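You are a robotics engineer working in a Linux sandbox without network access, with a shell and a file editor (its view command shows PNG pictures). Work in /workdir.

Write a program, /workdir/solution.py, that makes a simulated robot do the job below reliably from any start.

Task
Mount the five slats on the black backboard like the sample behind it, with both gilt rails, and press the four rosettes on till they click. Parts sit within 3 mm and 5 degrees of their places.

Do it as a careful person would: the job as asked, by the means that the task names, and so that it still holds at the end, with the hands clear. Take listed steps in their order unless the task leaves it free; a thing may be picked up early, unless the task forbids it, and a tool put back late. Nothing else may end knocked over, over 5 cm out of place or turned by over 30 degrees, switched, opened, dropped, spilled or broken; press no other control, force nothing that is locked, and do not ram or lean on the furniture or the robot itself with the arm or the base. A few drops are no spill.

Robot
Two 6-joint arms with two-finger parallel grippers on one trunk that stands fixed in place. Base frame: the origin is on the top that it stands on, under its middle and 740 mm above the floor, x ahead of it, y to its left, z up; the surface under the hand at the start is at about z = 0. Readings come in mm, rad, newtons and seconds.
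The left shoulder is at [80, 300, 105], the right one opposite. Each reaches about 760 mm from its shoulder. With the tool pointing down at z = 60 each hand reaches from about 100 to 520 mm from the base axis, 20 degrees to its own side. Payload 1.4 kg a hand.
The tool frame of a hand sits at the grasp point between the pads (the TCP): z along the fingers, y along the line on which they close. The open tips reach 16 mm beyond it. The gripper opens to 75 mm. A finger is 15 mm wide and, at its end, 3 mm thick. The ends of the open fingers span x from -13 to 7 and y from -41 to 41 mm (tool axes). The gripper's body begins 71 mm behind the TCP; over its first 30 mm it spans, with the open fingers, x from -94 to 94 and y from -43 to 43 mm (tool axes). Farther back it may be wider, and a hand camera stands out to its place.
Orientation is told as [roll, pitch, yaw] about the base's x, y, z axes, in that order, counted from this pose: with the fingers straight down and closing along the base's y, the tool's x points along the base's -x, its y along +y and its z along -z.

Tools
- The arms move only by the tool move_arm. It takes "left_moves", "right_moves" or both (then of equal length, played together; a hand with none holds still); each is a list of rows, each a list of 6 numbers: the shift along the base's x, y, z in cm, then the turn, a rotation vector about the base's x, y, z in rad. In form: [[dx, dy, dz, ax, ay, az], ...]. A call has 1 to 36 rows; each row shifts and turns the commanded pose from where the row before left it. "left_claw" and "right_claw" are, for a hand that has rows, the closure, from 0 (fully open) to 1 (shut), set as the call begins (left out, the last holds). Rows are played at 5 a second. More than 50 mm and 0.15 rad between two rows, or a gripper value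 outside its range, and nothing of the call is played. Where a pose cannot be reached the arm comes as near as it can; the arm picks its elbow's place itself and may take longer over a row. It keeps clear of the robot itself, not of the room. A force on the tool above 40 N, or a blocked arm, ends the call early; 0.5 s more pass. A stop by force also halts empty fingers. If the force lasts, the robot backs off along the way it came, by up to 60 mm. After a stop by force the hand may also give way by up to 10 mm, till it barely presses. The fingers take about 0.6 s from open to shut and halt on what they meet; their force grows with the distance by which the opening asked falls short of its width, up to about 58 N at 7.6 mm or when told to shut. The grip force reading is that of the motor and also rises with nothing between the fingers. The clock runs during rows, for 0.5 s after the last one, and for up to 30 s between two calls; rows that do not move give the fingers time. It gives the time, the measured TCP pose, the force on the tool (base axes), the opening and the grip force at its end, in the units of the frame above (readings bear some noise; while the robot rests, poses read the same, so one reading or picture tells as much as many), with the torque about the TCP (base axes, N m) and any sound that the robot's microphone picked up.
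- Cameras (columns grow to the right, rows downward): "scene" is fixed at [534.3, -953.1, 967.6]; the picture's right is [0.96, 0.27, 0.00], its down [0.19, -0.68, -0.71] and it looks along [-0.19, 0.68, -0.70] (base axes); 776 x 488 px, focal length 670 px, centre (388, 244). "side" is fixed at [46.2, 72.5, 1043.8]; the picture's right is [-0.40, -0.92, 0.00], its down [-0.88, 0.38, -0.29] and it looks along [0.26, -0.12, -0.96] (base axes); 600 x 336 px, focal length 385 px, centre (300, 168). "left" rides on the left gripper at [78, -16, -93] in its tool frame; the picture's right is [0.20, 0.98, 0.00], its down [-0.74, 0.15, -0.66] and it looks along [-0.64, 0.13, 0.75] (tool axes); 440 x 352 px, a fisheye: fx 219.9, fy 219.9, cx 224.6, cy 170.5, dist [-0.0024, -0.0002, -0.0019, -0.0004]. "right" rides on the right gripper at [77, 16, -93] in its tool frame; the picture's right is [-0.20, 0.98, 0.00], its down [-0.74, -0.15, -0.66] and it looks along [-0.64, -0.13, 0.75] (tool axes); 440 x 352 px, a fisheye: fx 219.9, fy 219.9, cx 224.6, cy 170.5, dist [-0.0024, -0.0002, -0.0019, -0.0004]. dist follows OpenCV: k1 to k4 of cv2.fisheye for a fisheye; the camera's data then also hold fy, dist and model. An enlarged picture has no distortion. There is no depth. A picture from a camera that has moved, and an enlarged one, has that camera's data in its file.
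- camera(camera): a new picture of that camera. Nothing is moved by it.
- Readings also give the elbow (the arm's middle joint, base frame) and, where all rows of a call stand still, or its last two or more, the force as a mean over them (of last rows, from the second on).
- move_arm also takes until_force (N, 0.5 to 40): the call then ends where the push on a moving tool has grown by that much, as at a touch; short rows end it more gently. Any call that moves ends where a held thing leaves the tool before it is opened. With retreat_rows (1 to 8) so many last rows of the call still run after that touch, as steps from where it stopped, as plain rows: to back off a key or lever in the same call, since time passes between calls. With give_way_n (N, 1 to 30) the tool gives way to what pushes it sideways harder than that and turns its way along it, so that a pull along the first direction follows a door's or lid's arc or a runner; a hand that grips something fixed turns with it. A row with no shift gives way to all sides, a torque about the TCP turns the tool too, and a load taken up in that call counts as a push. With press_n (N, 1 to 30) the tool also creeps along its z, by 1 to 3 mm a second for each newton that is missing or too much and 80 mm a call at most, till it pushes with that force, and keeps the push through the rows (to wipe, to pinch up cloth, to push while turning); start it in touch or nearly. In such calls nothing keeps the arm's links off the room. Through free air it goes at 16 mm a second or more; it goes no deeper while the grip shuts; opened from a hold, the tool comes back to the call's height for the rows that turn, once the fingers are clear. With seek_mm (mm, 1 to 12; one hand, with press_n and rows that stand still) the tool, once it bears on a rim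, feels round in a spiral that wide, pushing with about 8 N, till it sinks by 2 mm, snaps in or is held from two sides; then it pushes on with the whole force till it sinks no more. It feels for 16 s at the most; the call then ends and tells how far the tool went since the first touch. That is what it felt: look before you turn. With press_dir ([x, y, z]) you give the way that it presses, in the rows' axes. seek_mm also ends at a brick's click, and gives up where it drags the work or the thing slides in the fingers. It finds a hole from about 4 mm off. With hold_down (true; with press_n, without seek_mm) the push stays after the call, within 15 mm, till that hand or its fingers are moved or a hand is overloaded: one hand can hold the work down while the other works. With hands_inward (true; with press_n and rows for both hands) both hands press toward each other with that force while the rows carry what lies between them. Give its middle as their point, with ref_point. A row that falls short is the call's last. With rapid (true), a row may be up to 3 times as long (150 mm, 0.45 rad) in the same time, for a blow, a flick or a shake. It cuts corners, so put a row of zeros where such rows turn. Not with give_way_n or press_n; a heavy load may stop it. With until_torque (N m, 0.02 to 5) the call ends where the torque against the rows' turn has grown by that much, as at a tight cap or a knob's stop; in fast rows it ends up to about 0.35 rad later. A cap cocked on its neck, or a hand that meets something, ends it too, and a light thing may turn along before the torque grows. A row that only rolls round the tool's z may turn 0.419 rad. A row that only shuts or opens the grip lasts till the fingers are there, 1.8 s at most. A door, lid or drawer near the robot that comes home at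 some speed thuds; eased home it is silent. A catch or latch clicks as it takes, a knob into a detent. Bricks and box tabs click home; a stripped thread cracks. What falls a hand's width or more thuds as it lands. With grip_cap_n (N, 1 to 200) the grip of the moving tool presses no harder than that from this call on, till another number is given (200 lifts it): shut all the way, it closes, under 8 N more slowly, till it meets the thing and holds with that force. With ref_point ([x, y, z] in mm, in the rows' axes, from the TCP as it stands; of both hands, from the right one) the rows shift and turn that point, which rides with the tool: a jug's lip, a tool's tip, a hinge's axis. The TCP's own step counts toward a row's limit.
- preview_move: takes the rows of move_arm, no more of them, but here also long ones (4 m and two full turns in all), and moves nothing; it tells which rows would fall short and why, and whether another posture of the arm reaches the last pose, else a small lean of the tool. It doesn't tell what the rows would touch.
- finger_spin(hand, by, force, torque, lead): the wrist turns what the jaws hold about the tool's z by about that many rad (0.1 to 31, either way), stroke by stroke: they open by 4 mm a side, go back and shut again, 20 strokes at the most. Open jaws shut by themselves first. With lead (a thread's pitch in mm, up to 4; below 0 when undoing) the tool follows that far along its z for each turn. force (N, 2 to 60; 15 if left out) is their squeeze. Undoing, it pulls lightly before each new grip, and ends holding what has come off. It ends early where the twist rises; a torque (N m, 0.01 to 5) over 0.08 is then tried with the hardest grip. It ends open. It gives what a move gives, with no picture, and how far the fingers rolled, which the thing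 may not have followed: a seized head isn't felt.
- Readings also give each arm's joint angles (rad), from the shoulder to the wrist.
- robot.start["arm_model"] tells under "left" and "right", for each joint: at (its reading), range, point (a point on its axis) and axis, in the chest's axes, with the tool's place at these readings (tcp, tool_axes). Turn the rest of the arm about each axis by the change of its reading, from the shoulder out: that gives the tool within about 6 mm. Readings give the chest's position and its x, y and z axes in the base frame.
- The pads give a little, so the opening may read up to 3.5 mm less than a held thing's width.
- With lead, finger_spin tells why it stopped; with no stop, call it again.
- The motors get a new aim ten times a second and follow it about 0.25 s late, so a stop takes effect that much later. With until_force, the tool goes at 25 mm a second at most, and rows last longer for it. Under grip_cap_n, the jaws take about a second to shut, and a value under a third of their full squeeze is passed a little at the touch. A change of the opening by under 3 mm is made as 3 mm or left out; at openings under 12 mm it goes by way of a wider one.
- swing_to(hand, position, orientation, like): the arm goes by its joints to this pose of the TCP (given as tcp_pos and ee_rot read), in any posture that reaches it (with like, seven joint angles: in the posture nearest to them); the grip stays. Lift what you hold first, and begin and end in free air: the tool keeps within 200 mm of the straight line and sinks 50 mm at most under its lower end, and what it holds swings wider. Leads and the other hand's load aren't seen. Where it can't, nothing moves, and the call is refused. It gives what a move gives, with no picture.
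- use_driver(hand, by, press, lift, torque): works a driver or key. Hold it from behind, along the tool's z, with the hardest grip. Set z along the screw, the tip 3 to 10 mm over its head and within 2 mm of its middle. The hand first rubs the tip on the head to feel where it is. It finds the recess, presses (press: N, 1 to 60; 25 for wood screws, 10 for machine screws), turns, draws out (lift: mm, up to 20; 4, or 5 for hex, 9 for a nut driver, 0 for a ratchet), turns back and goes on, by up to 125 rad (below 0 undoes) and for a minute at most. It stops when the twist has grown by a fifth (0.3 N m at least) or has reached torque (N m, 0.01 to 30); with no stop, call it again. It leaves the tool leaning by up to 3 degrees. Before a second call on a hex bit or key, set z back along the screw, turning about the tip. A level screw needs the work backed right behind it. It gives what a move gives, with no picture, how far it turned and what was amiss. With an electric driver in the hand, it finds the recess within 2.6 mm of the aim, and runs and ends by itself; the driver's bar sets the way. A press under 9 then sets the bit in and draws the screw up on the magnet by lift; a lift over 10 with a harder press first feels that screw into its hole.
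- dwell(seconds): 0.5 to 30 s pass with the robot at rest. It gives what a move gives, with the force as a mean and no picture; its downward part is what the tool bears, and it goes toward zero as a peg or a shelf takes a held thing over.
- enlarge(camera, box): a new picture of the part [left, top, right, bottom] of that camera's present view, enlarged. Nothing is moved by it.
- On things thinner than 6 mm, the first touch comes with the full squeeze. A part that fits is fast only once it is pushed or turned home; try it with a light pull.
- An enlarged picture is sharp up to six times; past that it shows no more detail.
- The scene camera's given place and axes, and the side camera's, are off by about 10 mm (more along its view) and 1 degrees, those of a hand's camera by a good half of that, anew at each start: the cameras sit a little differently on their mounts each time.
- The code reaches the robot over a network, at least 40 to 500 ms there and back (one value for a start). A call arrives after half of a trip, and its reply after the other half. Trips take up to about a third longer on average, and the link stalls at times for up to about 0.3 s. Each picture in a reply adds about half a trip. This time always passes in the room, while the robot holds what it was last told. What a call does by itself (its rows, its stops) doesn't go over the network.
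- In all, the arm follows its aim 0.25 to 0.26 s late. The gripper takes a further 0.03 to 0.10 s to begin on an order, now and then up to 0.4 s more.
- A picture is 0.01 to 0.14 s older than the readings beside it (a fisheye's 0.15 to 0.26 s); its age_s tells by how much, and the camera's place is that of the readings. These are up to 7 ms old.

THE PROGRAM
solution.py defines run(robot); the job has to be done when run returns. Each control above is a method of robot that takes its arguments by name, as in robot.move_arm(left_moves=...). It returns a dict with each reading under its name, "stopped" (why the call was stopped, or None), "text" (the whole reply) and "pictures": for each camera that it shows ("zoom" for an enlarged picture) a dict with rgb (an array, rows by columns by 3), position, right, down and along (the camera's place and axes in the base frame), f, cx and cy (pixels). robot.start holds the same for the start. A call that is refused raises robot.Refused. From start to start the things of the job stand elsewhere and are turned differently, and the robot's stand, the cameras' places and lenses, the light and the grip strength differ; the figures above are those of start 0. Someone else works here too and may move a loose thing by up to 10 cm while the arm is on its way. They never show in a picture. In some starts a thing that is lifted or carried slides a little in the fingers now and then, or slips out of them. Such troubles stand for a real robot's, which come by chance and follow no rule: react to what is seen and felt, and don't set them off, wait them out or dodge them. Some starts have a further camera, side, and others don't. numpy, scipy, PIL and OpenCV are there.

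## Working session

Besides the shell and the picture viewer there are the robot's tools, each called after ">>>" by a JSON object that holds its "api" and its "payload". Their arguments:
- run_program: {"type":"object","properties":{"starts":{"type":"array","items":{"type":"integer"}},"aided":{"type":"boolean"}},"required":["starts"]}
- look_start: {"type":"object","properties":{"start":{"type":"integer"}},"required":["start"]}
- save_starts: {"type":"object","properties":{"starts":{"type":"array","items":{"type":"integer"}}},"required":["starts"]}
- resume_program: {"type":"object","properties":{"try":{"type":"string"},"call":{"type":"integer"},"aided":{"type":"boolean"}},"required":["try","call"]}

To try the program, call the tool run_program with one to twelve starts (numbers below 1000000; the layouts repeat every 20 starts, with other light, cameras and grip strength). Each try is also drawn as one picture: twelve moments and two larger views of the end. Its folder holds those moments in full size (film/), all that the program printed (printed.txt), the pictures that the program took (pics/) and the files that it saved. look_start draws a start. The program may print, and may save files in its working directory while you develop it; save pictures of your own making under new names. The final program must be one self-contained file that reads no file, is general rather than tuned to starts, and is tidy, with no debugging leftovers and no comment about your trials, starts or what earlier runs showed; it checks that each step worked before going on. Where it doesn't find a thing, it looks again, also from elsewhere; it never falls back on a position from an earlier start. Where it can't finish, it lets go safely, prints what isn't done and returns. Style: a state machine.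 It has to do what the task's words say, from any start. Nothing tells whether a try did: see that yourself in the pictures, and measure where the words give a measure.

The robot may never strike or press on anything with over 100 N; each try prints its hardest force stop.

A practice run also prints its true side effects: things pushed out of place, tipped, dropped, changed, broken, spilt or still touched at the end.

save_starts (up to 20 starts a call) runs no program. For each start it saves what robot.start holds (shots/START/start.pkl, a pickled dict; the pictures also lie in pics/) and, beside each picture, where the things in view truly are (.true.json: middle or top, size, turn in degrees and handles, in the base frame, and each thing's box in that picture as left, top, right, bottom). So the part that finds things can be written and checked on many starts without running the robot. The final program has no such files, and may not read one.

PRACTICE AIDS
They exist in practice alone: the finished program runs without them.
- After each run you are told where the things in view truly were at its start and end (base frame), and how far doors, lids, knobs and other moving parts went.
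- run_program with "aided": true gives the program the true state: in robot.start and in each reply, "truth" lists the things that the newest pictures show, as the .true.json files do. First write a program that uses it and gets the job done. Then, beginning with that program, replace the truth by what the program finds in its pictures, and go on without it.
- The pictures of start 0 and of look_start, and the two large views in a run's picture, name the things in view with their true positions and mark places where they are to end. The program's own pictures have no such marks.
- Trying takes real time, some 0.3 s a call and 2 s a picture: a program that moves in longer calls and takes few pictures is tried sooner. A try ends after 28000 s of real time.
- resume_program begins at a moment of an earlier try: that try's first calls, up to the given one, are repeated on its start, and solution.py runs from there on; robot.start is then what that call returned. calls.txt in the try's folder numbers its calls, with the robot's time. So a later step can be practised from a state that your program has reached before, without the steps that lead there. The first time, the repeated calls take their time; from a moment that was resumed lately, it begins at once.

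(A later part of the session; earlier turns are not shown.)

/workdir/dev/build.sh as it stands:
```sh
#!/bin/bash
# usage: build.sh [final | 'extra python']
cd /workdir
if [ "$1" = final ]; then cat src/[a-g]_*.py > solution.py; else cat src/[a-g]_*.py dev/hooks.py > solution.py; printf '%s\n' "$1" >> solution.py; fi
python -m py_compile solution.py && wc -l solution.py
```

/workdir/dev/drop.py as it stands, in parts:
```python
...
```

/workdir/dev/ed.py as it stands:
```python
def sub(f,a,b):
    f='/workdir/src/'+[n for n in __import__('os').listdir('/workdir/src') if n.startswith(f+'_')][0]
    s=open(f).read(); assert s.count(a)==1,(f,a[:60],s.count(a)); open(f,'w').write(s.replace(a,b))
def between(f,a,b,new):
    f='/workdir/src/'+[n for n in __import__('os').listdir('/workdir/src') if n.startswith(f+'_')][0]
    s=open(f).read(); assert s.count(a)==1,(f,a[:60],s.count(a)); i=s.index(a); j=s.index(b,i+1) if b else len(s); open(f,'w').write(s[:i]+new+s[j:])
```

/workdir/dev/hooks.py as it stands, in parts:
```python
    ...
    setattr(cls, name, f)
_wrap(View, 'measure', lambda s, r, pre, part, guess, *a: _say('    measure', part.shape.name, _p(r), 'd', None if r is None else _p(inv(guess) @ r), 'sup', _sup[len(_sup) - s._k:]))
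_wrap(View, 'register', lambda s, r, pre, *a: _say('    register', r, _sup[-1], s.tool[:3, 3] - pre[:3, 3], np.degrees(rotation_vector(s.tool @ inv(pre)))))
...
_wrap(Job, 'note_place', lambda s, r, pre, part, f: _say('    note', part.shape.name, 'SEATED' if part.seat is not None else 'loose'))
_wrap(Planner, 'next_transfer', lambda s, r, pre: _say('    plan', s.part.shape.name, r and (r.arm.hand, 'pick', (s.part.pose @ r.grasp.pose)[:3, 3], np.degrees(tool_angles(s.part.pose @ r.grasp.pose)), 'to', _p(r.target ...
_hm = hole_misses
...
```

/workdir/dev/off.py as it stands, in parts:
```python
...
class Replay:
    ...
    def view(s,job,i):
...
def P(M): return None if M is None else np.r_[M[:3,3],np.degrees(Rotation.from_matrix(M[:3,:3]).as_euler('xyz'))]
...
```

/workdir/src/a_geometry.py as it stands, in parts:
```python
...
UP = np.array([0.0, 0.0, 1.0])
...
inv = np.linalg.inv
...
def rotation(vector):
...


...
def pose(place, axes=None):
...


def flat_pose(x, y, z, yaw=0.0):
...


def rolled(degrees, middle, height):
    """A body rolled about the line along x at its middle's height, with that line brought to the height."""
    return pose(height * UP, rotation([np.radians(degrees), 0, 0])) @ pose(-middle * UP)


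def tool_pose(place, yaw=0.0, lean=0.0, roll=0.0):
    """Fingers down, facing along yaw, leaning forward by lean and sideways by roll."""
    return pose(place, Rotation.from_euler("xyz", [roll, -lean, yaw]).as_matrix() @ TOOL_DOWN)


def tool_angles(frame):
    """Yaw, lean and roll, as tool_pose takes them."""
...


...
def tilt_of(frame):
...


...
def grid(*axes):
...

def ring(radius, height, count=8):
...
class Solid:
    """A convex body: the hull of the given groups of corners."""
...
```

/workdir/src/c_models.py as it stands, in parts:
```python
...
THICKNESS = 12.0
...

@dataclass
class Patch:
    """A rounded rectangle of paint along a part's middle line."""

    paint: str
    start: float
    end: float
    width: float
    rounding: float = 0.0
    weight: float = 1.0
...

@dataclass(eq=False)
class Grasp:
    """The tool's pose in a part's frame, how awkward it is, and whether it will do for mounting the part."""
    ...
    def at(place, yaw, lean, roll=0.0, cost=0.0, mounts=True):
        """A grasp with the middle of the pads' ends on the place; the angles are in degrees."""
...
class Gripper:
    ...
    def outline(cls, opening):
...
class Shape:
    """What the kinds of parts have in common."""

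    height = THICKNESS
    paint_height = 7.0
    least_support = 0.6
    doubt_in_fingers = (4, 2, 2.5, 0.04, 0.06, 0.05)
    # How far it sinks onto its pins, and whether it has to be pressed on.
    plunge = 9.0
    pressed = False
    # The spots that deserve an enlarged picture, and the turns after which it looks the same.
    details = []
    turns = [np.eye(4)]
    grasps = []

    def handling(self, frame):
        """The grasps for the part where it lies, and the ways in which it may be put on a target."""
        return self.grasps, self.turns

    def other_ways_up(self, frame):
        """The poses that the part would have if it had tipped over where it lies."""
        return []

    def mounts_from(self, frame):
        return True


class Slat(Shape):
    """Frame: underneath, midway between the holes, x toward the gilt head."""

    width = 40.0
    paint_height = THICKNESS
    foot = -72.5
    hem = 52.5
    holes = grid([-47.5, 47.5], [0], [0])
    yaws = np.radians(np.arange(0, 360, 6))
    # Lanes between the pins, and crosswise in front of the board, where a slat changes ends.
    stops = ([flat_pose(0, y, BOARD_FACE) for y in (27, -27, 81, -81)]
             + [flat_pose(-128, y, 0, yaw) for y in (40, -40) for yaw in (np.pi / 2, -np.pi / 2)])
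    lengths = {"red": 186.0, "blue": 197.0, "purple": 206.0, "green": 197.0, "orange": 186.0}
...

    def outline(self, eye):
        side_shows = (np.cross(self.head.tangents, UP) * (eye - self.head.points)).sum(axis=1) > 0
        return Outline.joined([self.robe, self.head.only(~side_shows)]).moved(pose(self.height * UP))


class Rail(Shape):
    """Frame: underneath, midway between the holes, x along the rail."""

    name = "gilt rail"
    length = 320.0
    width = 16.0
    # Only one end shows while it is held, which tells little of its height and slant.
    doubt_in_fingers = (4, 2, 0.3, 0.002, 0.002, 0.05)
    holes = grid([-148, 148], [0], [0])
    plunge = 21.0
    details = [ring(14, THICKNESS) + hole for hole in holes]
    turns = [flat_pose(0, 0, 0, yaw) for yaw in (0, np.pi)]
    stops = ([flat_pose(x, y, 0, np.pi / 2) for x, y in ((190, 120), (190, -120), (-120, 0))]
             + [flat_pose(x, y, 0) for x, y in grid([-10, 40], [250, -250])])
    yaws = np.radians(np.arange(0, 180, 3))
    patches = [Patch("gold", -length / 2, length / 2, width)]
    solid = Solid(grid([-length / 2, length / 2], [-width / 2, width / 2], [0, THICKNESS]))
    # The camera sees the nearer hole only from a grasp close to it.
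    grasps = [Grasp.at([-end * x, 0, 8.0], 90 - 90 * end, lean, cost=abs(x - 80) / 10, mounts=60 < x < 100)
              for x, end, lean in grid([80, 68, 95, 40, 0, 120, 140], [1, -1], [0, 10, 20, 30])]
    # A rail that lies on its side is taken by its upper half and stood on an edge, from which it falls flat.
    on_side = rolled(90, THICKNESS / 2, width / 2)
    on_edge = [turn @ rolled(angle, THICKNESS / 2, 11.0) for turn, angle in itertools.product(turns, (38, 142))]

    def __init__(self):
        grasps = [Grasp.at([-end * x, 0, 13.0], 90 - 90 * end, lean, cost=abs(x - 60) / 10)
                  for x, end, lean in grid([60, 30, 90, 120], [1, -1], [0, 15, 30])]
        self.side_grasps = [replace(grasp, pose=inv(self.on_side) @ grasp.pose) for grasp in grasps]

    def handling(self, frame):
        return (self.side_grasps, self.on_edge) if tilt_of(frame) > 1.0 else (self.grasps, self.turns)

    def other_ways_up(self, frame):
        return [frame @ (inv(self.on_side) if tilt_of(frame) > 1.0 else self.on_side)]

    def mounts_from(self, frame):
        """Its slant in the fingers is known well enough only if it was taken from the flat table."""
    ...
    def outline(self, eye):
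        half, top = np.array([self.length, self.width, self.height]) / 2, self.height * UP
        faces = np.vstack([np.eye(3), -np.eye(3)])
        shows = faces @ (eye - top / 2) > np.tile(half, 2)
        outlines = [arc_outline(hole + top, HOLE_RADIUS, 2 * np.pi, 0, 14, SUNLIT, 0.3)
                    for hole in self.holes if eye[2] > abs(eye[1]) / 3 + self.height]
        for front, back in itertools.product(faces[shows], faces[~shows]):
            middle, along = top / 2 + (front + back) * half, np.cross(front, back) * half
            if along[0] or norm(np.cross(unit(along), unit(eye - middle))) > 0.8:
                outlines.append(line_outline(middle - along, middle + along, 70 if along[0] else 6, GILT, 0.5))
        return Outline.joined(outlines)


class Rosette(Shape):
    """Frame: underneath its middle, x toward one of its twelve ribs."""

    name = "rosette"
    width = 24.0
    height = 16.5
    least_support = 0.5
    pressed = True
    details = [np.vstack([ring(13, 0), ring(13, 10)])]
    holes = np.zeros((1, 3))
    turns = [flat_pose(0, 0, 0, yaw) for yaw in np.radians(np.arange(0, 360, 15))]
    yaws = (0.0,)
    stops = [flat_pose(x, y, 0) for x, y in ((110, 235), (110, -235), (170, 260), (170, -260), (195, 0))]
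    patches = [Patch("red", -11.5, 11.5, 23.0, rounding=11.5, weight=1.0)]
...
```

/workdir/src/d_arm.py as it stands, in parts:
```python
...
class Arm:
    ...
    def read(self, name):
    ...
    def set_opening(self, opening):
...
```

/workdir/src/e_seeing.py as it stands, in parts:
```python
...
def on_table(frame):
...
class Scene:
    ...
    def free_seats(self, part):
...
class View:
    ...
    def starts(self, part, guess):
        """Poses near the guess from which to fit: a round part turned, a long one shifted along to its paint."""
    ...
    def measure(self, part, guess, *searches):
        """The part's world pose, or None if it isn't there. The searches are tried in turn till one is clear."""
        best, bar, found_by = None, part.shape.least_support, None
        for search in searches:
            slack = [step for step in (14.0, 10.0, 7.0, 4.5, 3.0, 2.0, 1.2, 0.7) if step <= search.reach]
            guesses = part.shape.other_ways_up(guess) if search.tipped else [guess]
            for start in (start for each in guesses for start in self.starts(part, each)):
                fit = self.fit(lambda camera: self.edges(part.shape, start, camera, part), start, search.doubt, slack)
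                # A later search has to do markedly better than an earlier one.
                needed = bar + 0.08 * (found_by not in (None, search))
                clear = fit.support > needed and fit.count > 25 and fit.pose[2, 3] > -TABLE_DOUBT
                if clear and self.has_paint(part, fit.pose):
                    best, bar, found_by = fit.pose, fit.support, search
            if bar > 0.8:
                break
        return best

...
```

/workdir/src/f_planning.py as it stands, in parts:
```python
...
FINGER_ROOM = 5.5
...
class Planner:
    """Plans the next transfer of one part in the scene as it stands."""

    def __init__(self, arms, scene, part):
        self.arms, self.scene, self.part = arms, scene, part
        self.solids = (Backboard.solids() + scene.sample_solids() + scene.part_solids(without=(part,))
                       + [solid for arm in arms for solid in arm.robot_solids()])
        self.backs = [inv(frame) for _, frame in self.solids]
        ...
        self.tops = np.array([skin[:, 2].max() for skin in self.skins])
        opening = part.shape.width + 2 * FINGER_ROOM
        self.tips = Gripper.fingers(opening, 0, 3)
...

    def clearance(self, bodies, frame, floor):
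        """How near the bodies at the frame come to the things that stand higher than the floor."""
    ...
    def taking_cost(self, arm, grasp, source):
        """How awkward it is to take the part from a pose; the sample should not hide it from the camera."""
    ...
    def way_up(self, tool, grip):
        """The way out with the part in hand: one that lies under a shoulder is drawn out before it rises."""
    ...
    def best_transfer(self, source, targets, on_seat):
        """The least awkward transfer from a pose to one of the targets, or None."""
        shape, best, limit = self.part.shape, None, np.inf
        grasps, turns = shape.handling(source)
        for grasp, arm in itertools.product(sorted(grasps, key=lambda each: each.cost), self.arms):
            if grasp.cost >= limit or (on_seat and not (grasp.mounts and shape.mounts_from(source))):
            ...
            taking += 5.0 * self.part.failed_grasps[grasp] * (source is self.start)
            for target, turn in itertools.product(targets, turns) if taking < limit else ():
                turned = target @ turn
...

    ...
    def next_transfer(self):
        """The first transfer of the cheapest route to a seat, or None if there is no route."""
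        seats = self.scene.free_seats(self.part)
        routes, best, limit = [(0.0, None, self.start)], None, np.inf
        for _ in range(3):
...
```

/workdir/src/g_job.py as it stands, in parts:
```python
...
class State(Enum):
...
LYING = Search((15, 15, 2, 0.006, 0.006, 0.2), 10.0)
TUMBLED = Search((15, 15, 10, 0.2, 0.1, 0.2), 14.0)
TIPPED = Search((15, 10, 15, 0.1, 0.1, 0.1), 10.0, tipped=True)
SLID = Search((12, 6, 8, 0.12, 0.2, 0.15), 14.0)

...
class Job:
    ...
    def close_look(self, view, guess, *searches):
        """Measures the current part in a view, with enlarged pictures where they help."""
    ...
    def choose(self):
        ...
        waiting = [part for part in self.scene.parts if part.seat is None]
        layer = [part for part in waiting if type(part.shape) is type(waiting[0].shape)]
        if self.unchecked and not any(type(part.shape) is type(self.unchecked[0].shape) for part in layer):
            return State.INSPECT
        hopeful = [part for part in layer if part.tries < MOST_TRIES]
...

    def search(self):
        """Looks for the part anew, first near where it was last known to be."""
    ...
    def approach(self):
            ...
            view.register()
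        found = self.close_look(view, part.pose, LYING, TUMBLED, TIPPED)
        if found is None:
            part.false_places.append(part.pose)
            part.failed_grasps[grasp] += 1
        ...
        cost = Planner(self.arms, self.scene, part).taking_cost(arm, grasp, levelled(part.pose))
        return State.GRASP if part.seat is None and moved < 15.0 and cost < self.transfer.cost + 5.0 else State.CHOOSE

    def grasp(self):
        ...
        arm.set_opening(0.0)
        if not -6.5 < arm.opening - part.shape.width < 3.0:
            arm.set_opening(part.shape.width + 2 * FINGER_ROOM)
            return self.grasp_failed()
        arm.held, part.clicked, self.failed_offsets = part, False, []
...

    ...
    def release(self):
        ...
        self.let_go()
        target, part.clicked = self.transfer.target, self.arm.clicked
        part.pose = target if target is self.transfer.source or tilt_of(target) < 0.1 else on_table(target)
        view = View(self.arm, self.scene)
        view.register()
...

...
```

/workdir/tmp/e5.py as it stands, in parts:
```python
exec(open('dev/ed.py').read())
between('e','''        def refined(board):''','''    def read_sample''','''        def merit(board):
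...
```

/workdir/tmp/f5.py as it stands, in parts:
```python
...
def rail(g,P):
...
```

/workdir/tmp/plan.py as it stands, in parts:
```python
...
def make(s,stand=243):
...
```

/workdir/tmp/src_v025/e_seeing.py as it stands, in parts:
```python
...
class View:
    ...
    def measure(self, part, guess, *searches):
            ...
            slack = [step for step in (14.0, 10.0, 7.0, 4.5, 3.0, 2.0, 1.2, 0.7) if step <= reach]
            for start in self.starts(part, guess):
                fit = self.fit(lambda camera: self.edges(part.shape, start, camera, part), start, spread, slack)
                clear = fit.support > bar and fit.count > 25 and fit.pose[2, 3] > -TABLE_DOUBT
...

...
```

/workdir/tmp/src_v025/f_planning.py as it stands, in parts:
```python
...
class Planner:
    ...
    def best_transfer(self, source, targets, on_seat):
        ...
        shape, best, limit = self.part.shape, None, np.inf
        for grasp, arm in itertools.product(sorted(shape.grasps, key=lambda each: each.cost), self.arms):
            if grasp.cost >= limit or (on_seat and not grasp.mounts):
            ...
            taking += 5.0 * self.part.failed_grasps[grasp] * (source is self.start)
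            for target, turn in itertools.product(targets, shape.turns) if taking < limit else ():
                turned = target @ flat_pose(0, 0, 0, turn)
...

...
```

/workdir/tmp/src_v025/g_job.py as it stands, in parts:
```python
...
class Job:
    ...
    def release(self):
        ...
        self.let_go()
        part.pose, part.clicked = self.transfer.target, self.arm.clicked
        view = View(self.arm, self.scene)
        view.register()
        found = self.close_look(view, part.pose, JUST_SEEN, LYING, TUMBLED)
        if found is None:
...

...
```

```bash
cd /workdir; export OMP_NUM_THREADS=1 OPENBLAS_NUM_THREADS=1; python - <<'E'
exec(open('dev/ed.py').read())
between('c','''    grasps = []

    def handling''','''class Slat(Shape):''','''    on_side = False

    def ways_up(self):
        """This shape, and the one that the part has once it has tipped over."""
        return [self]

    def fits(self, opening):
        """Whether fingers that have shut to this opening may be holding the part."""
        return -3.8 < opening - self.width < 2.0

    def mounts_from(self, frame):
        return True


''')
between('c','''class Rail(Shape):''','''    def outline(self, eye):
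        half, top''','''class Rail(Shape):
    """Frame: underneath, midway between the holes, x along the rail."""

    name = "gilt rail"
    length = 320.0
    width = 16.0
    # Only one end shows while it is held, which tells little of its height and slant.
    doubt_in_fingers = (4, 2, 0.3, 0.002, 0.002, 0.05)
    holes = grid([-148, 148], [0], [0])
    plunge = 21.0
    details = [ring(14, THICKNESS) + hole for hole in holes]
    turns = [flat_pose(0, 0, 0, yaw) for yaw in (0, np.pi)]
    stops = ([flat_pose(x, y, 0, np.pi / 2) for x, y in ((190, 120), (190, -120), (-120, 0))]
             + [flat_pose(x, y, 0) for x, y in grid([-10, 40], [250, -250])])
    yaws = np.radians(np.arange(0, 180, 3))
    patches = [Patch("gold", -length / 2, length / 2, width)]
    solid = Solid(grid([-length / 2, length / 2], [-width / 2, width / 2], [0, THICKNESS]))
    # The camera sees the nearer hole only from a grasp close to it.
    grasps = [Grasp.at([-end * x, 0, 8.0], 90 - 90 * end, lean, cost=abs(x - 80) / 10, mounts=60 < x < 100)
              for x, end, lean in grid([80, 68, 95, 40, 0, 120, 140], [1, -1], [0, 10, 20, 30])]

    def ways_up(self):
        return [self, TippedRail()]

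    def mounts_from(self, frame):
        """Its slant in the fingers is known well enough only if it was taken from the flat table."""
        return frame[2, 3] == 0.0

''')
sub('c','''                    for hole in self.holes if eye[2] > abs(eye[1]) / 3 + self.height]
''','''                    for hole in self.holes if not self.on_side]
''')
sub('c','''class Rosette(Shape):''','''class TippedRail(Rail):
    """A rail on its narrow side. It is taken by its upper half and stood on an edge, from which it falls flat."""

    on_side = True
    width, height = Rail.height, Rail.width
    least_support = 0.8
    turns = [turn @ pose(11.0 * UP, rotation([roll, 0, 0])) @ pose(-Rail.width / 2 * UP)
             for turn, roll in itertools.product(Rail.turns, np.radians([52, -52]))]
    solid = Solid(grid([-Rail.length / 2, Rail.length / 2], [-width / 2, width / 2], [0, height]))
    grasps = [Grasp.at([-end * x, 0, 13.0], 90 - 90 * end, lean, cost=abs(x - 60) / 10, mounts=False)
              for x, end, lean in grid([60, 30, 90, 120], [1, -1], [0, 15, 30])]

    def ways_up(self):
        return [self, Rail()]


class Rosette(Shape):''')
between('a','def rolled(','def tool_pose','')
between('e','''@dataclass
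class Search:''','''@dataclass(eq=False)
class Part:''','''@dataclass
class Search:
    """How a part is looked for: the doubt along and about its axes, and how far off its edges may lie."""

    doubt: tuple
    reach: float


''')
sub('e','''            guesses = part.shape.other_ways_up(guess) if search.tipped else [guess]
            for start in (start for each in guesses for start in self.starts(part, each)):
''','''            for start in self.starts(part, guess):
''')
sub('f','''        grasps, turns = shape.handling(source)
        for grasp, arm in itertools.product(sorted(grasps, key''','''        for grasp, arm in itertools.product(sorted(shape.grasps, key''')
sub('f','itertools.product(targets, turns) if','itertools.product(targets, shape.turns) if')
sub('f','''        seats = self.scene.free_seats(self.part)
        routes''','''        if self.part.shape.on_side:
            return self.best_transfer(self.start, self.stops(), on_seat=False)
        seats = self.scene.free_seats(self.part)
        routes''')
sub('g','''TIPPED = Search((15, 10, 15, 0.1, 0.1, 0.1), 10.0, tipped=True)
''','')
sub('g','''        found = self.close_look(view, part.pose, LYING, TUMBLED, TIPPED)
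        if found is None:
            part.false''','''        planned = part.shape
        found = self.close_look(view, part.pose, LYING, TUMBLED)
        for shape in planned.ways_up()[1:] if found is None else ():
            part.shape = shape
            found = view.measure(part, part.pose, LYING, TUMBLED)
        if found is None:
            part.shape = planned
            part.false''')
sub('g','''        return State.GRASP if part.seat is None and moved < 15.0 and cost < self.transfer.cost + 5.0 else State.CHOOSE
''','''        as_planned = part.shape is planned and part.seat is None and moved < 15.0 and cost < self.transfer.cost + 5.0
        return State.GRASP if as_planned else State.CHOOSE
''')
sub('g','''        if not -6.5 < arm.opening - part.shape.width < 3.0:
            arm.set_opening(part.shape.width + 2 * FINGER_ROOM)
''','''        if not part.shape.fits(arm.opening):
            part.shape = next((shape for shape in part.shape.ways_up() if shape.fits(arm.opening)), part.shape)
            arm.set_opening(part.shape.width + 2 * FINGER_ROOM)
''')
sub('g','''        target, part.clicked = self.transfer.target, self.arm.clicked
        part.pose = target if target is self.transfer.source or tilt_of(target) < 0.1 else on_table(target)
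''','''        part.pose, part.clicked = self.transfer.target, self.arm.clicked
        if part.shape.on_side and part.pose is not self.transfer.source:
            part.shape, part.pose = Rail(), on_table(part.pose)
''')
sub('g','''        layer = [part for part in waiting if type(part.shape) is type(waiting[0].shape)]
        if self.unchecked and not any(type(part.shape) is type(self.unchecked[0].shape) for part in layer):
''','''        layer = [part for part in waiting if part.shape.layer == waiting[0].shape.layer]
        if self.unchecked and not any(part.shape.layer == self.unchecked[0].shape.layer for part in layer):
''')
sub('c','''    width = 40.0
    paint_height''','''    layer = 1
    width = 40.0
    paint_height''')
sub('c','''    name = "gilt rail"
''','''    name = "gilt rail"
    layer = 2
''')
sub('c','''    name = "rosette"
''','''    name = "rosette"
    layer = 3
''')
E
sed -i "s/^            o\['searches'\]=.*/            o['searches']=[Search(s.doubt,s.reach) if hasattr(s,'doubt') else Search(*s) for s in o['searches']]/" dev/bench.py
cat > tmp/case2.py <<'E'
import sys
args=sys.argv[1:];sys.argv=sys.argv[:1]
exec(open('tmp/plan.py').read())
rng=np.random.default_rng(int(args[0]))
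for s in range(int(args[0]),20,2):
  for k in (5,6):
    job,b,names=make(s);parts=job.scene.parts
    for p in parts[:k]: p.seat=job.scene.free_seats(p)[0];p.pose=p.seat
    p=parts[k];p.shape=TippedRail();p.pose=p.pose@flat_pose(0,rng.uniform(-12,12),0);out=[];t0=time.time();st=P(p.pose)[[0,1,5]].round()
    for n in range(4):
        t=Planner(job.arms,job.scene,p).next_transfer()
        if t is None: out.append('NONE');break
        out.append(f'{t.arm.hand[0]}{t.cost:.0f} to {t.target[:2,3].round()} {np.degrees(tool_angles(t.target@t.grasp.pose)).round()}')
        p.pose=t.target
        if p.shape.on_side: p.shape,p.pose=Rail(),on_table(p.pose)
        if t.seat is not None: break
    print(s,k,st,'; '.join(out),f'{time.time()-t0:.0f}s',flush=True)
E
python tmp/case2.py 0 > tmp/c0.txt 2>&1 & python tmp/case2.py 1 > tmp/c1.txt 2>&1; wait; cat tmp/c0.txt tmp/c1.txt
```

```text
0 5 [202. 219.  90.] l1 to [ 40. 244.] [ -0.  -0. -52.]; l0 to [-48.   0.] [-90.  -0.   0.] 0s
0 6 [ 197. -223.   91.] r1 to [  40. -244.] [ 0. -0. 52.]; r0 to [48.  0.] [90. -0.  0.] 0s
2 5 [215. 183.  95.] l13 to [ 40. 244.] [ 12.   9. -53.]; NONE 3s
2 6 [ 198. -181.   89.] r3 to [  40. -244.] [ 0. -0. 52.]; r0 to [48.  0.] [90. -0.  0.] 1s
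4 5 [174. 187.  90.] l1 to [ 40. 244.] [ -0.  -0. -52.]; l0 to [-48.   0.] [-90.  -0.   0.] 0s
4 6 [ 179. -186.   90.] r2 to [  40. -244.] [-12.   9.  53.]; r0 to [48.  0.] [90. -0.  0.] 1s
6 5 [177. 220.  92.] l0 to [ 40. 244.] [ -0.  -0. -52.]; l0 to [-48.   0.] [-90.  -0.   0.] 0s
6 6 [ 185. -168.   92.] r22 to [-10. 256.] [-12.   9.  53.]; l1 to [48.  0.] [-90.  10.   0.] 3s
8 5 [196. 213.  95.] l2 to [ 40. 244.] [ -0.  -0. -52.]; l0 to [-48.   0.] [-90.  -0.   0.] 0s
8 6 [ 191. -183.   90.] r3 to [  40. -244.] [-12.   9.  53.]; r0 to [48.  0.] [90. -0.  0.] 1s
10 5 [198. 235.  86.] l6 to [ 40. 244.] [ 12.   9. -53.]; l0 to [-48.   0.] [-90.  -0.   0.] 1s
10 6 [ 208. -209.   90.] r3 to [  40. -244.] [-12.   9.  53.]; r1 to [48.  0.] [90. 10.  0.] 1s
12 5 [193. 178.  90.] l3 to [ 40. 244.] [ 12.   9. -53.]; l0 to [-48.   0.] [-90.  -0.   0.] 1s
12 6 [ 207. -156.   97.] l6 to [ 40. 244.] [ 24.  18. -56.]; l0 to [48.  0.] [-90.  -0.   0.] 1s
14 5 [197. 235.  87.] l1 to [ 40. 244.] [ -0.  -0. -52.]; l0 to [-48.   0.] [-90.  -0.   0.] 0s
14 6 [ 192. -177.   90.] r1 to [  40. -244.] [ 0. -0. 52.]; r0 to [48.  0.] [90. -0.  0.] 0s
16 5 [188. 177.  91.] l5 to [ 40. 244.] [ 12.   9. -53.]; l13 to [-48.   0.] [-90.  -0.   0.] 3s
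16 6 [ 187. -208.   84.] r3 to [  40. -244.] [ 0. -0. 52.]; r0 to [48.  0.] [90. -0.  0.] 1s
18 5 [201. 158.  92.] l3 to [ 40. 244.] [ 12.   9. -53.]; l0 to [-48.   0.] [-90.  -0.   0.] 1s
18 6 [ 197. -208.   85.] r2 to [  40. -244.] [-12.   9.  53.]; r1 to [48.  0.] [90. 10.  0.] 1s
1 5 [182. 187.  90.] l1 to [ 40. 244.] [ -0.  -0. -52.]; NONE 2s
1 6 [ 191. -177.   90.] r3 to [  40. -244.] [ 0. -0. 52.]; r0 to [48.  0.] [90. -0.  0.] 1s
3 5 [211. 178.  90.] l3 to [ 40. 244.] [ 12.   9. -53.]; l0 to [-48.   0.] [-90.  -0.   0.] 0s
3 6 [ 185. -195.   96.] r0 to [  40. -244.] [ 0. -0. 52.]; r0 to [48.  0.] [90. -0.  0.] 0s
5 5 [203. 188.  90.] l2 to [ 40. 244.] [ 12.   9. -53.]; l0 to [-48.   0.] [-90.  -0.   0.] 1s
5 6 [ 192. -211.   84.] r0 to [  40. -244.] [ 0. -0. 52.]; r0 to [48.  0.] [90. -0.  0.] 0s
7 5 [209. 165.  89.] l5 to [ 40. 244.] [ 12.   9. -53.]; l0 to [-48.   0.] [-90.  -0.   0.] 1s
7 6 [ 191. -183.   87.] r2 to [  40. -244.] [-12.   9.  53.]; r1 to [48.  0.] [90. 10.  0.] 1s
9 5 [208. 204.  92.] l5 to [ 40. 244.] [ 12.   9. -53.]; l0 to [-48.   0.] [-90.  -0.   0.] 1s
9 6 [ 211. -171.   90.] r4 to [  40. -244.] [-12.   9.  53.]; r1 to [48.  0.] [90. 10.  0.] 1s
11 5 [179. 177.  93.] l0 to [ 40. 244.] [ -0.  -0. -52.]; l0 to [-48.   0.] [-90.  -0.   0.] 1s
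11 6 [ 216. -221.   91.] r2 to [  40. -244.] [ 0. -0. 52.]; r0 to [48.  0.] [90. -0.  0.] 0s
13 5 [222. 202.  90.] l7 to [ 40. 244.] [ 12.   9. -53.]; l0 to [-48.   0.] [-90.  -0.   0.] 1s
13 6 [ 196. -222.   87.] r2 to [  40. -244.] [ 0. -0. 52.]; r1 to [48.  0.] [90. 10.  0.] 1s
15 5 [188. 161.  88.] l3 to [ 40. 244.] [ 12.   9. -53.]; l0 to [-48.   0.] [-90.  -0.   0.] 1s
15 6 [ 212. -185.   91.] r4 to [  40. -244.] [-12.   9.  53.]; r1 to [48.  0.] [90. 10.  0.] 1s
17 5 [192. 166.  92.] l6 to [ 40. 244.] [ -0.  -0. -52.]; l0 to [-48.   0.] [-90.  -0.   0.] 1s
17 6 [ 206. -195.   94.] r4 to [  40. -244.] [-12.   9.  53.]; r8 to [ 190. -120.] [90. -0.  0.]; r0 to [48.  0.] [90. -0.  0.] 3s
19 5 [195. 199.  93.] l1 to [ 40. 244.] [ -0.  -0. -52.]; l0 to [-48.   0.] [-90.  -0.   0.] 0s
19 6 [ 212. -165.   91.] r4 to [  40. -244.] [-12.   9.  53.]; r0 to [48.  0.] [90. -0.  0.] 1s
```

```bash
cd /workdir; export OMP_NUM_THREADS=1 OPENBLAS_NUM_THREADS=1; cat > tmp/case3.py <<'E'
import sys
sys.argv=sys.argv[:1]
exec(open('tmp/plan.py').read())
for s in (1,2,16):
    job,b,names=make(s);parts=job.scene.parts;k=5
    for p in parts[:k]: p.seat=job.scene.free_seats(p)[0];p.pose=p.seat
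    p=parts[k];print(s,b['centre'],[P(q.pose)[:2].round() for q in parts[7:]])
    pl=Planner(job.arms,job.scene,p)
    for st in pl.stops():
        t=pl.best_transfer(st,job.scene.free_seats(p),True);print('  stop',P(st)[[0,1,5]],t and t.cost)
    p.pose=flat_pose(40,244,0);pl=Planner(job.arms,job.scene,p);arm=job.arms[0]
    for g in p.shape.grasps:
        c=pl.taking_cost(arm,g,pl.start)
        if c<99 and g.mounts:
            tool=pl.start@g.pose;w=pl.way_up(tool,inv(g.pose))[-1]
            print('   ',P(tool).round(),round(c,1),P(w)[:3].round(),pl.clearance([p.shape.solid],w@inv(g.pose),68))
E
python tmp/case3.py
```

```text
1 [279, 37] [array([308., 193.]), array([234., 243.]), array([ 326., -216.]), array([ 300., -271.])]
  stop [-120.    0.   90.] 0.04944071350712753
  stop [ -10. -250.    0.] 0.04944071350712753
  stop [ 40. 250.   0.] None
2 [279, 37] [array([348., 193.]), array([280., 262.]), array([ 328., -218.]), array([ 282., -267.])]
  stop [-120.    0.   90.] 0.04944071350712753
  stop [ -10. -250.    0.] 0.04944071350712753
  stop [ 40. 250.   0.] None
16 [279, 37] [array([278., 215.]), array([382., 224.]), array([ 286., -245.]), array([ 248., -340.])]
  stop [190. 120.  90.] 2.0664293076453655
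  stop [-120.    0.   90.] 0.049424402530221026
  stop [ -10. -250.    0.] 0.049424402530221026
  stop [ 40. 250.   0.] None
```

```bash
cd /workdir; export OMP_NUM_THREADS=1 OPENBLAS_NUM_THREADS=1; python - <<'E'
exec(open('dev/ed.py').read())
s=open('src/f_planning.py').read()
s=s.replace('''    def __init__(self, arms, scene, part):
        self.arms, self.scene, self.part = arms, scene, part
''','''    def __init__(self, arms, scene, part, shape=None):
        self.arms, self.scene, self.part, self.shape = arms, scene, part, shape or part.shape
''').replace('opening = part.shape.width','opening = self.shape.width').replace('self.part.shape','self.shape')
s=s.replace('''        if self.shape.on_side:
            return self.best_transfer(self.start, self.stops(), on_seat=False)
        seats = self.scene.free_seats(self.part)
''','''        seats = self.scene.free_seats(self.part)
        if self.shape.on_side:
            righted = Planner(self.arms, self.scene, self.part, Rail())
            stops = [stop for stop in righted.stops() if righted.best_transfer(stop, seats, on_seat=True)]
            return self.best_transfer(self.start, stops, on_seat=False)
''')
open('src/f_planning.py','w').write(s)
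E
python tmp/case2.py 0 > tmp/c0.txt 2>&1 & python tmp/case2.py 1 > tmp/c1.txt 2>&1; wait; cat tmp/c0.txt tmp/c1.txt | grep -E "NONE|[lr][0-9][0-9] |^(1|2|16) "
```

```text
2 5 [215. 183.  95.] l15 to [ -10. -256.] [ 12.   9. -53.]; r0 to [-48.   0.] [90. -0.  0.] 1s
2 6 [ 198. -181.   89.] r3 to [  40. -244.] [ 0. -0. 52.]; r0 to [48.  0.] [90. -0.  0.] 2s
6 6 [ 185. -168.   92.] r22 to [-10. 256.] [-12.   9.  53.]; l1 to [48.  0.] [-90.  10.   0.] 3s
16 5 [188. 177.  91.] l10 to [196. 120.] [-102.    9.   53.]; l3 to [-48.   0.] [-90.  20.   0.] 2s
16 6 [ 187. -208.   84.] r3 to [  40. -244.] [ 0. -0. 52.]; r0 to [48.  0.] [90. -0.  0.] 1s
1 5 [182. 187.  90.] l16 to [ -10. -256.] [ 12.   9. -53.]; r0 to [-48.   0.] [90. -0.  0.] 2s
1 6 [ 191. -177.   90.] r3 to [  40. -244.] [ 0. -0. 52.]; r0 to [48.  0.] [90. -0.  0.] 2s
17 6 [ 206. -195.   94.] r16 to [ 196. -120.] [102.   9. -53.]; r0 to [48.  0.] [90. -0.  0.] 3s
```

```bash
cd /workdir; sed -i "s/_say('    plan', s.part.shape.name,/_say('    plan', s.part.shape.name, 'ON SIDE' * s.part.shape.on_side,/; s/_say('    measure', part.shape.name,/_say('    measure', part.shape.name + ' ON SIDE' * part.shape.on_side,/" dev/hooks.py; dev/build.sh "$(cat dev/drop.py)
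_DROP=lambda p: isinstance(p.shape,Rail)
_SHARE=lambda p: 0"; cat dev/sum.sh dev/tr.sh
```

```text
1925 solution.py
#!/bin/bash
# usage: sum.sh RUN : one line per transfer
f=$(ls -d /workdir/runs/${1/_/_start}* | head -1)/trace.txt
python - $f <<'P'
import sys,re
out=[];cur=''
for l in open(sys.argv[1]):
    m=re.match(r'\[(\d+) (\d+)s\] (.*)',l.rstrip())
    if not m: out.append(l.rstrip()); continue
    i,t,s=m.groups(); s=re.sub(r'\s+',' ',s.replace('array','')).strip()
    w=s.split(' ')[0]
    if w=='CHOOSE':
        out.append(cur);cur=f'{i}'
    elif w=='plan':
        n=re.findall(r'-?\d+\.?\d*',s)
        name=s.split(' ')[1]
        cur+=f' {name} NONE' if 'None' in s else f" {name} {'L' if 'left' in s else 'R'}({float(n[0]):.0f},{float(n[1]):.0f} y{float(n[3]):.0f} l{float(n[4]):.0f})->({float(n[6]):.0f},{float(n[7]):.0f} y{float(n[12]):.0f}){'' if 'True' in s else '~'} c{n[-1]}:"
    elif w.isupper(): cur+=' '+{'APPROACH':'Ap','GRASP':'G','CARRY':'C','ALIGN':'Al','LOWER':'Lo','PRESS':'Pr','RELEASE':'Re'}.get(w,w)
    elif w=='note': cur+='!' if 'SEATED' in s else ''
    elif w=='find': cur+=' f'+s.split('=')[-1]
    elif w=='measure' and 'None' in s: cur+='?'
    elif w=='register' and 'False' in s: cur+='r'
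    elif w=='board' and 'False' in s: cur+=' B?'
    elif w=='sample': cur+=' '+s[7:].replace("'",'')
    elif w=='misses': cur+='.'
    elif w=='mv':
        h=re.findall(r'heard: ([a-z, ]+)',s)
        if h: cur+='<'+h[0].strip()+'>'
        if re.search('stopped|reach|short',s) and 'sank' not in s: cur+='{'+s[s.rfind(']')+1:][:90]+'}' if 'first touch' not in s else '{'+s[s.find('first touch')+12:][:110]+'}'
    elif w=='Traceback': out.append(s)
out.append(cur+f' end {t}s');print('\n'.join(o for o in out if o))
P
#!/bin/bash
# usage: tr.sh RUN from to [pattern]: compact trace
f=$(ls -d /workdir/runs/${1/_/_start}* | head -1)/trace.txt
grep -v '  fit' $f | awk -v a=$2 -v b=$3 '{i=substr($1,2)+0; if(i>=a&&i<=b)print}' | grep -E "${4:-.}" | sed -E 's/ +/ /g; s/array//g; s/\[ /[/g; s/ \]/]/g; s/^\[([0-9]+) [0-9]+s\]/\1/; s/\{\} //; s/(left|right)_claw/c/; s/([0-9]\.[0-9])[0-9]+/\1/g; s/stops so far.*N//' | cut -c1-${W:-170}
```

>>> {"api": "run_program", "payload": {"starts": [839,856,820]}}

```text
start 839: the program ran to its end; ended at 1273 s after 581 calls; force stops 0; side effects: none; picture: runs/027_start839/film.png
truly, at the start (base frame, mm): small red slat middle [376.0, -346.0, 6.0], turned -90.0 degrees; small blue slat middle [310.0, 211.0, 6.0], turned -80.0 degrees; small purple slat middle [254.0, -239.0, 6.0], turned -98.0 degrees; small green slat middle [289.0, 357.0, 6.0], turned -84.0 degrees; small orange slat middle [310.0, 290.0, 6.0], turned -90.0 degrees; gilt rail middle [483.0, 187.0, 6.0], turned -87.0 degrees; gilt rail middle [502.0, -177.0, 6.0], turned -89.0 degrees; red rosette middle [593.0, 201.0, 9.0], turned 104.0 degrees; red rosette middle [434.0, 291.0, 9.0], turned 99.0 degrees; red rosette middle [444.0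, -234.0, 9.0], turned 116.0 degrees; red rosette middle [555.0, -304.0, 9.0], turned 129.0 degrees; medium butterfly key middle [369.0, -427.0, 11.0], turned -86.0 degrees; brass thumb nut middle [464.0, -428.0, 8.0], turned 90.0 degrees; large butterfly key middle [264.0, -427.0, 11.0], turned -95.0 degrees; brass thumb nut middle [464.0, -491.0, 8.0], turned 90.0 degrees; pale batten middle [314.0, -493.0, 9.0], turned -89.0 degrees
truly, at the end (base frame, mm): small red slat middle [317.0, 96.0, 26.0], turned -90.0 degrees; small blue slat middle [323.0, 42.0, 26.0], turned -90.0 degrees; small purple slat middle [327.0, -12.0, 26.0], turned -90.0 degrees; small green slat middle [323.0, -66.0, 26.0], turned -90.0 degrees; small orange slat middle [317.0, -120.0, 26.0], turned -90.0 degrees; gilt rail middle [249.0, -12.0, 38.0], turned -90.0 degrees; gilt rail middle [344.0, -12.0, 38.0], turned -90.0 degrees; red rosette middle [344.0, 136.0, 53.0], turned -75.0 degrees; red rosette middle [249.0, 136.0, 53.0], turned 83.0 degrees; red rosette middle [344.0, -160.0, 53.0], turned 115.0 degrees; red rosette middle [249.0, -160.0, 53.0], turned 130.0 degrees; large butterfly key middle [264.0, -427.0, 11.0], turned -95.0 degrees; medium butterfly key middle [369.0, -427.0, 11.0], turned -86.0 degrees; pale batten middle [314.0, -493.0, 9.0], turned -89.0 degrees; brass thumb nut middle [464.0, -428.0, 8.0], turned 90.0 degrees; brass thumb nut middle [464.0, -491.0, 8.0], turned 90.0 degrees

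start 856: the program ran to its end; ended at 1343 s after 515 calls; force stops 0; side effects: none; picture: runs/027_start856/film.png
truly, at the start (base frame, mm): small red slat middle [251.0, -301.0, 6.0], turned -78.0 degrees; small blue slat middle [279.0, 259.0, 6.0], turned -93.0 degrees; small purple slat middle [274.0, -184.0, 6.0], turned -86.0 degrees; small green slat middle [243.0, 411.0, 6.0], turned -89.0 degrees; small orange slat middle [210.0, 337.0, 6.0], turned -91.0 degrees; gilt rail middle [442.0, 214.0, 6.0], turned -89.0 degrees; gilt rail middle [433.0, -171.0, 6.0], turned -96.0 degrees; red rosette middle [523.0, 252.0, 9.0], turned 119.0 degrees; red rosette middle [627.0, 261.0, 9.0], turned 119.0 degrees; red rosette middle [532.0, -208.0, 9.0], turned 78.0 degrees; red rosette middle [494.0, -303.0, 9.0], turned 86.0 degrees; brass thumb nut middle [414.0, -378.0, 8.0], turned 90.0 degrees; medium butterfly key middle [319.0, -377.0, 11.0], turned -86.0 degrees; brass thumb nut middle [414.0, -441.0, 8.0], turned 90.0 degrees; pale batten middle [264.0, -443.0, 9.0], turned -89.0 degrees; large butterfly key middle [214.0, -377.0, 11.0], turned -95.0 degrees
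truly, at the end (base frame, mm): small red slat middle [267.0, 146.0, 26.0], turned -90.0 degrees; small blue slat middle [273.0, 92.0, 26.0], turned -90.0 degrees; small purple slat middle [277.0, 38.0, 26.0], turned -90.0 degrees; small green slat middle [273.0, -15.0, 26.0], turned -90.0 degrees; small orange slat middle [266.0, -69.0, 26.0], turned -90.0 degrees; gilt rail middle [294.0, 39.0, 38.0], turned -90.0 degrees; gilt rail middle [199.0, 39.0, 38.0], turned -90.0 degrees; red rosette middle [199.0, -110.0, 53.0], turned 43.0 degrees; red rosette middle [294.0, 186.0, 53.0], turned 120.0 degrees; red rosette middle [199.0, 186.0, 53.0], turned 61.0 degrees; red rosette middle [294.0, -110.0, 53.0], turned 43.0 degrees; large butterfly key middle [214.0, -377.0, 11.0], turned -95.0 degrees; medium butterfly key middle [319.0, -377.0, 11.0], turned -86.0 degrees; pale batten middle [264.0, -443.0, 9.0], turned -89.0 degrees; brass thumb nut middle [414.0, -378.0, 8.0], turned 90.0 degrees; brass thumb nut middle [414.0, -441.0, 8.0], turned 90.0 degrees

start 820: the program ran to its end; ended at 1017 s after 434 calls; force stops 0; side effects: none; picture: runs/027_start820/film.png
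truly, at the start (base frame, mm): small red slat middle [317.0, -336.0, 6.0], turned -104.0 degrees; small blue slat middle [337.0, 212.0, 6.0], turned -89.0 degrees; small purple slat middle [267.0, -232.0, 6.0], turned -91.0 degrees; small green slat middle [233.0, 364.0, 6.0], turned -82.0 degrees; small orange slat middle [333.0, 279.0, 6.0], turned -88.0 degrees; gilt rail middle [501.0, 207.0, 6.0], turned -90.0 degrees; gilt rail middle [487.0, -235.0, 6.0], turned -89.0 degrees; red rosette middle [458.0, 292.0, 9.0], turned 106.0 degrees; red rosette middle [567.0, 257.0, 9.0], turned 118.0 degrees; red rosette middle [600.0, -219.0, 9.0], turned 73.0 degrees; red rosette middle [537.0, -351.0, 9.0], turned 88.0 degrees; medium butterfly key middle [369.0, -427.0, 11.0], turned -86.0 degrees; brass thumb nut middle [464.0, -428.0, 8.0], turned 90.0 degrees; large butterfly key middle [264.0, -427.0, 11.0], turned -95.0 degrees; brass thumb nut middle [464.0, -491.0, 8.0], turned 90.0 degrees; pale batten middle [314.0, -493.0, 9.0], turned -89.0 degrees
truly, at the end (base frame, mm): small red slat middle [316.0, 96.0, 26.0], turned -90.0 degrees; small blue slat middle [323.0, 42.0, 26.0], turned -90.0 degrees; small purple slat middle [327.0, -12.0, 26.0], turned -90.0 degrees; small green slat middle [323.0, -66.0, 26.0], turned -90.0 degrees; small orange slat middle [317.0, -120.0, 26.0], turned -90.0 degrees; gilt rail middle [249.0, -11.0, 38.0], turned -90.0 degrees; gilt rail middle [344.0, -12.0, 38.0], turned -90.0 degrees; red rosette middle [249.0, -160.0, 53.0], turned 145.0 degrees; red rosette middle [344.0, 136.0, 53.0], turned 117.0 degrees; red rosette middle [344.0, -160.0, 53.0], turned -30.0 degrees; red rosette middle [249.0, 136.0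, 53.0], turned 148.0 degrees; large butterfly key middle [264.0, -427.0, 11.0], turned -95.0 degrees; medium butterfly key middle [369.0, -427.0, 11.0], turned -86.0 degrees; pale batten middle [314.0, -493.0, 9.0], turned -89.0 degrees; brass thumb nut middle [464.0, -428.0, 8.0], turned 90.0 degrees; brass thumb nut middle [464.0, -491.0, 8.0], turned 90.0 degrees
```

```bash
cd /workdir; for r in 839 856 820; do echo == $r; dev/sum.sh 027_$r | tail -n +7 | cut -c1-260; grep -c "ON SIDE" runs/027_start$r/trace.txt; done
```

```text
== 839
150 INSPECT.....
154 gilt L(184,283 y-87 l-0)->(-48,0 y-90) c0.8: Ap G C DROP SEARCH f52 f75
170 gilt L(189,288 y-87 l-0)->(-48,0 y-90) c1.1: Ap?
175 gilt L(212,268 y-89 l-0)->(40,244 y-0)~ c4.1: Ap G C Al.. Lo Re
201 gilt L(-41,250 y-0 l-0)->(-48,0 y-90) c0.1: Ap G C Al.? C Al.. Lo Re
245 gilt L(-84,247 y-0 l10)->(-48,0 y-90) c1.1: Ap G C Al.. Lo. Re!
274 gilt R(211,-215 y93 l20)->(48,0 y90) c4.0: Ap G C DROP SEARCH f29 f42 f42 f36 f48 f49 f49 f49 f49 f49 f49 f49 f49 f49 f49
323 gilt R(-45,-473 y0 l-0)->(48,0 y90) c0.1: Ap?? SEARCH f38 f35 f41 f75
336 gilt R(92,-245 y69 l10)->(48,0 y90) c1.1: Ap G
343 gilt R(90,-240 y69 l5)->(40,-250 y0)~ c1.2: Ap G
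350 gilt R(82,-265 y69 l5)->(40,-250 y0)~ c1.5: Ap G
357 gilt R(86,-253 y69 l25)->(-120,0 y90)~ c2.1: Ap G
377 gilt R(94,-233 y68 l4)->(40,-244 y0)~ c0.2: Ap G C Al.. Lo Re
407 gilt R(-33,-257 y-1 l10)->(48,0 y90) c2.3: Ap G C Al.. Lo. C Al..... Lo. Re!
462 INSPECT..
466 rosette L(136,306 y15 l-0)->(-48,148 y0) c0.1: Ap G C Al... Lo<snap> Re!
488 rosette R(149,-223 y0 l-0)->(48,-148 y0) c0.0: Ap G C Al.. Lo<snap> Re!
508 rosette R(256,-291 y0 l20)->(-48,-148 y0) c2.1: Ap G C Al.. Lo<snap> Re!
527 rosette L(288,225 y-60 l37)->(110,235 y-15)~ c3.7: Ap G C Al.. Lo Re
551 rosette L(112,236 y-75 l-0)->(48,148 y60) c0.3: Ap G C Al.. Lo<snap> Re!
573 INSPECT..???..
580 FINISH end 1273s
13
== 856
145 green L(17,279 y-6 l-0)->(0,-54 y0) c5.1: Ap G C Al.. Lo. Re!
162 purple R(5,-224 y6 l-0)->(0,0 y0) c3.3: Ap G C Al... Lo. Re!
181 INSPECT.....
185 gilt R(176,-292 y84 l-0)->(-48,0 y90) c0.0: Ap G C DROP SEARCH f38 f93
202 gilt R(159,-288 y81 l-0)->(-48,0 y90) c0.0: Ap?
207 gilt R(164,-244 y82 l0)->(40,-244 y0)~ c3.8: Ap G C Al.r.r. Lo Re? SEARCH f62
238 gilt R(-68,-254 y0 l-0)->(-48,0 y90) c0.0: Ap
243 gilt R(-37,-258 y0 l-0)->(-48,0 y90) c0.0: Ap G C Al.... Lo. Re!
280 gilt L(193,258 y-87 l-0)->(48,0 y-90) c0.1: Ap G C DROP SEARCH f36 f68
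298 gilt L(150,284 y-81 l-0)->(48,0 y-90) c0.1: Ap
303 gilt L(151,258 y-85 l-0)->(48,0 y-90) c0.1: Ap
308 gilt L(157,186 y-74 l33)->(-120,0 y-90)~ c16.0: Ap G C Al.. Lo Re
338 gilt R(-119,-83 y90 l-0)->(48,0 y90) c0.1: Ap{ w 23.9 F None left hand out of reach, approached as far as the arm can: row 9 (row 9: the}{ w 27.0 F None right hand out of reach, approached as far as the arm can: row 27 (row 27: }{ w 27.0 F None right hand 
347 gilt L(-121,79 y-90 l0)->(48,0 y-90) c0.1: Ap G C Al... Lo. Re!
379 INSPECT..
382 rosette R(246,-341 y45 l-0)->(48,-148 y-0) c0.1: Ap G C Al.. Lo<snap> Re!
403 rosette L(271,217 y0 l10)->(-48,-148 y-75) c2.9: Ap G C Al.. Lo<snap> Re!
425 rosette R(281,-254 y90 l20)->(-48,148 y75) c2.8: Ap G C Al... Lo<snap> Re!
453 rosette L(355,227 y0 l30)->(170,260 y0)~ c3.0: Ap
458 rosette L(374,223 y0 l30)->(170,260 y0)~ c4.3: Ap G C Alr.r. Lo Rer
484 rosette L(171,262 y-0 l-0)->(48,148 y0) c0.0: Ap G C Al... Lo<snap> Re!
507 INSPECT.?.??..
514 FINISH end 1343s
7
== 820
172 INSPECT.....
176 gilt L(206,304 y-90 l-0)->(-48,0 y-90) c1.0: Ap G C DROP SEARCH f29 f76
192 gilt L(167,289 y-84 l-0)->(-48,0 y-90) c6.1: Ap G C Al.... Lo. Re!
233 gilt R(194,-303 y90 l10)->(48,0 y90) c3.4: Ap G C DROP SEARCH f55 f80
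251 gilt R(194,-301 y93 l-0)->(48,0 y90) c3.4: Ap G C Al.. Lo. Re!
279 INSPECT..
283 rosette R(235,-338 y0 l20)->(-48,148 y60) c2.0: Ap G C Al...... Lo<snap> Re!
317 rosette L(265,270 y0 l20)->(48,148 y0) c2.1: Ap G C Al.... Lo<snap> Re!
344 rosette L(159,300 y45 l20)->(-48,-148 y-75) c2.4: Ap? SEARCH f80
348 rosette L(187,307 y-90 l20)->(-48,-148 y-75) c2.4: Ap G C Al.... Lo<snap> Re!
376 rosette R(297,-217 y60 l44)->(110,-235 y0)~ c4.4: Ap G C Alr.r. Lo Rer
398 rosette R(111,-234 y-30 l0)->(48,-148 y-75) c0.5: Ap G C Al.... Lo<snap> Re!
425 INSPECT.??..?.
433 FINISH end 1017s
0
```

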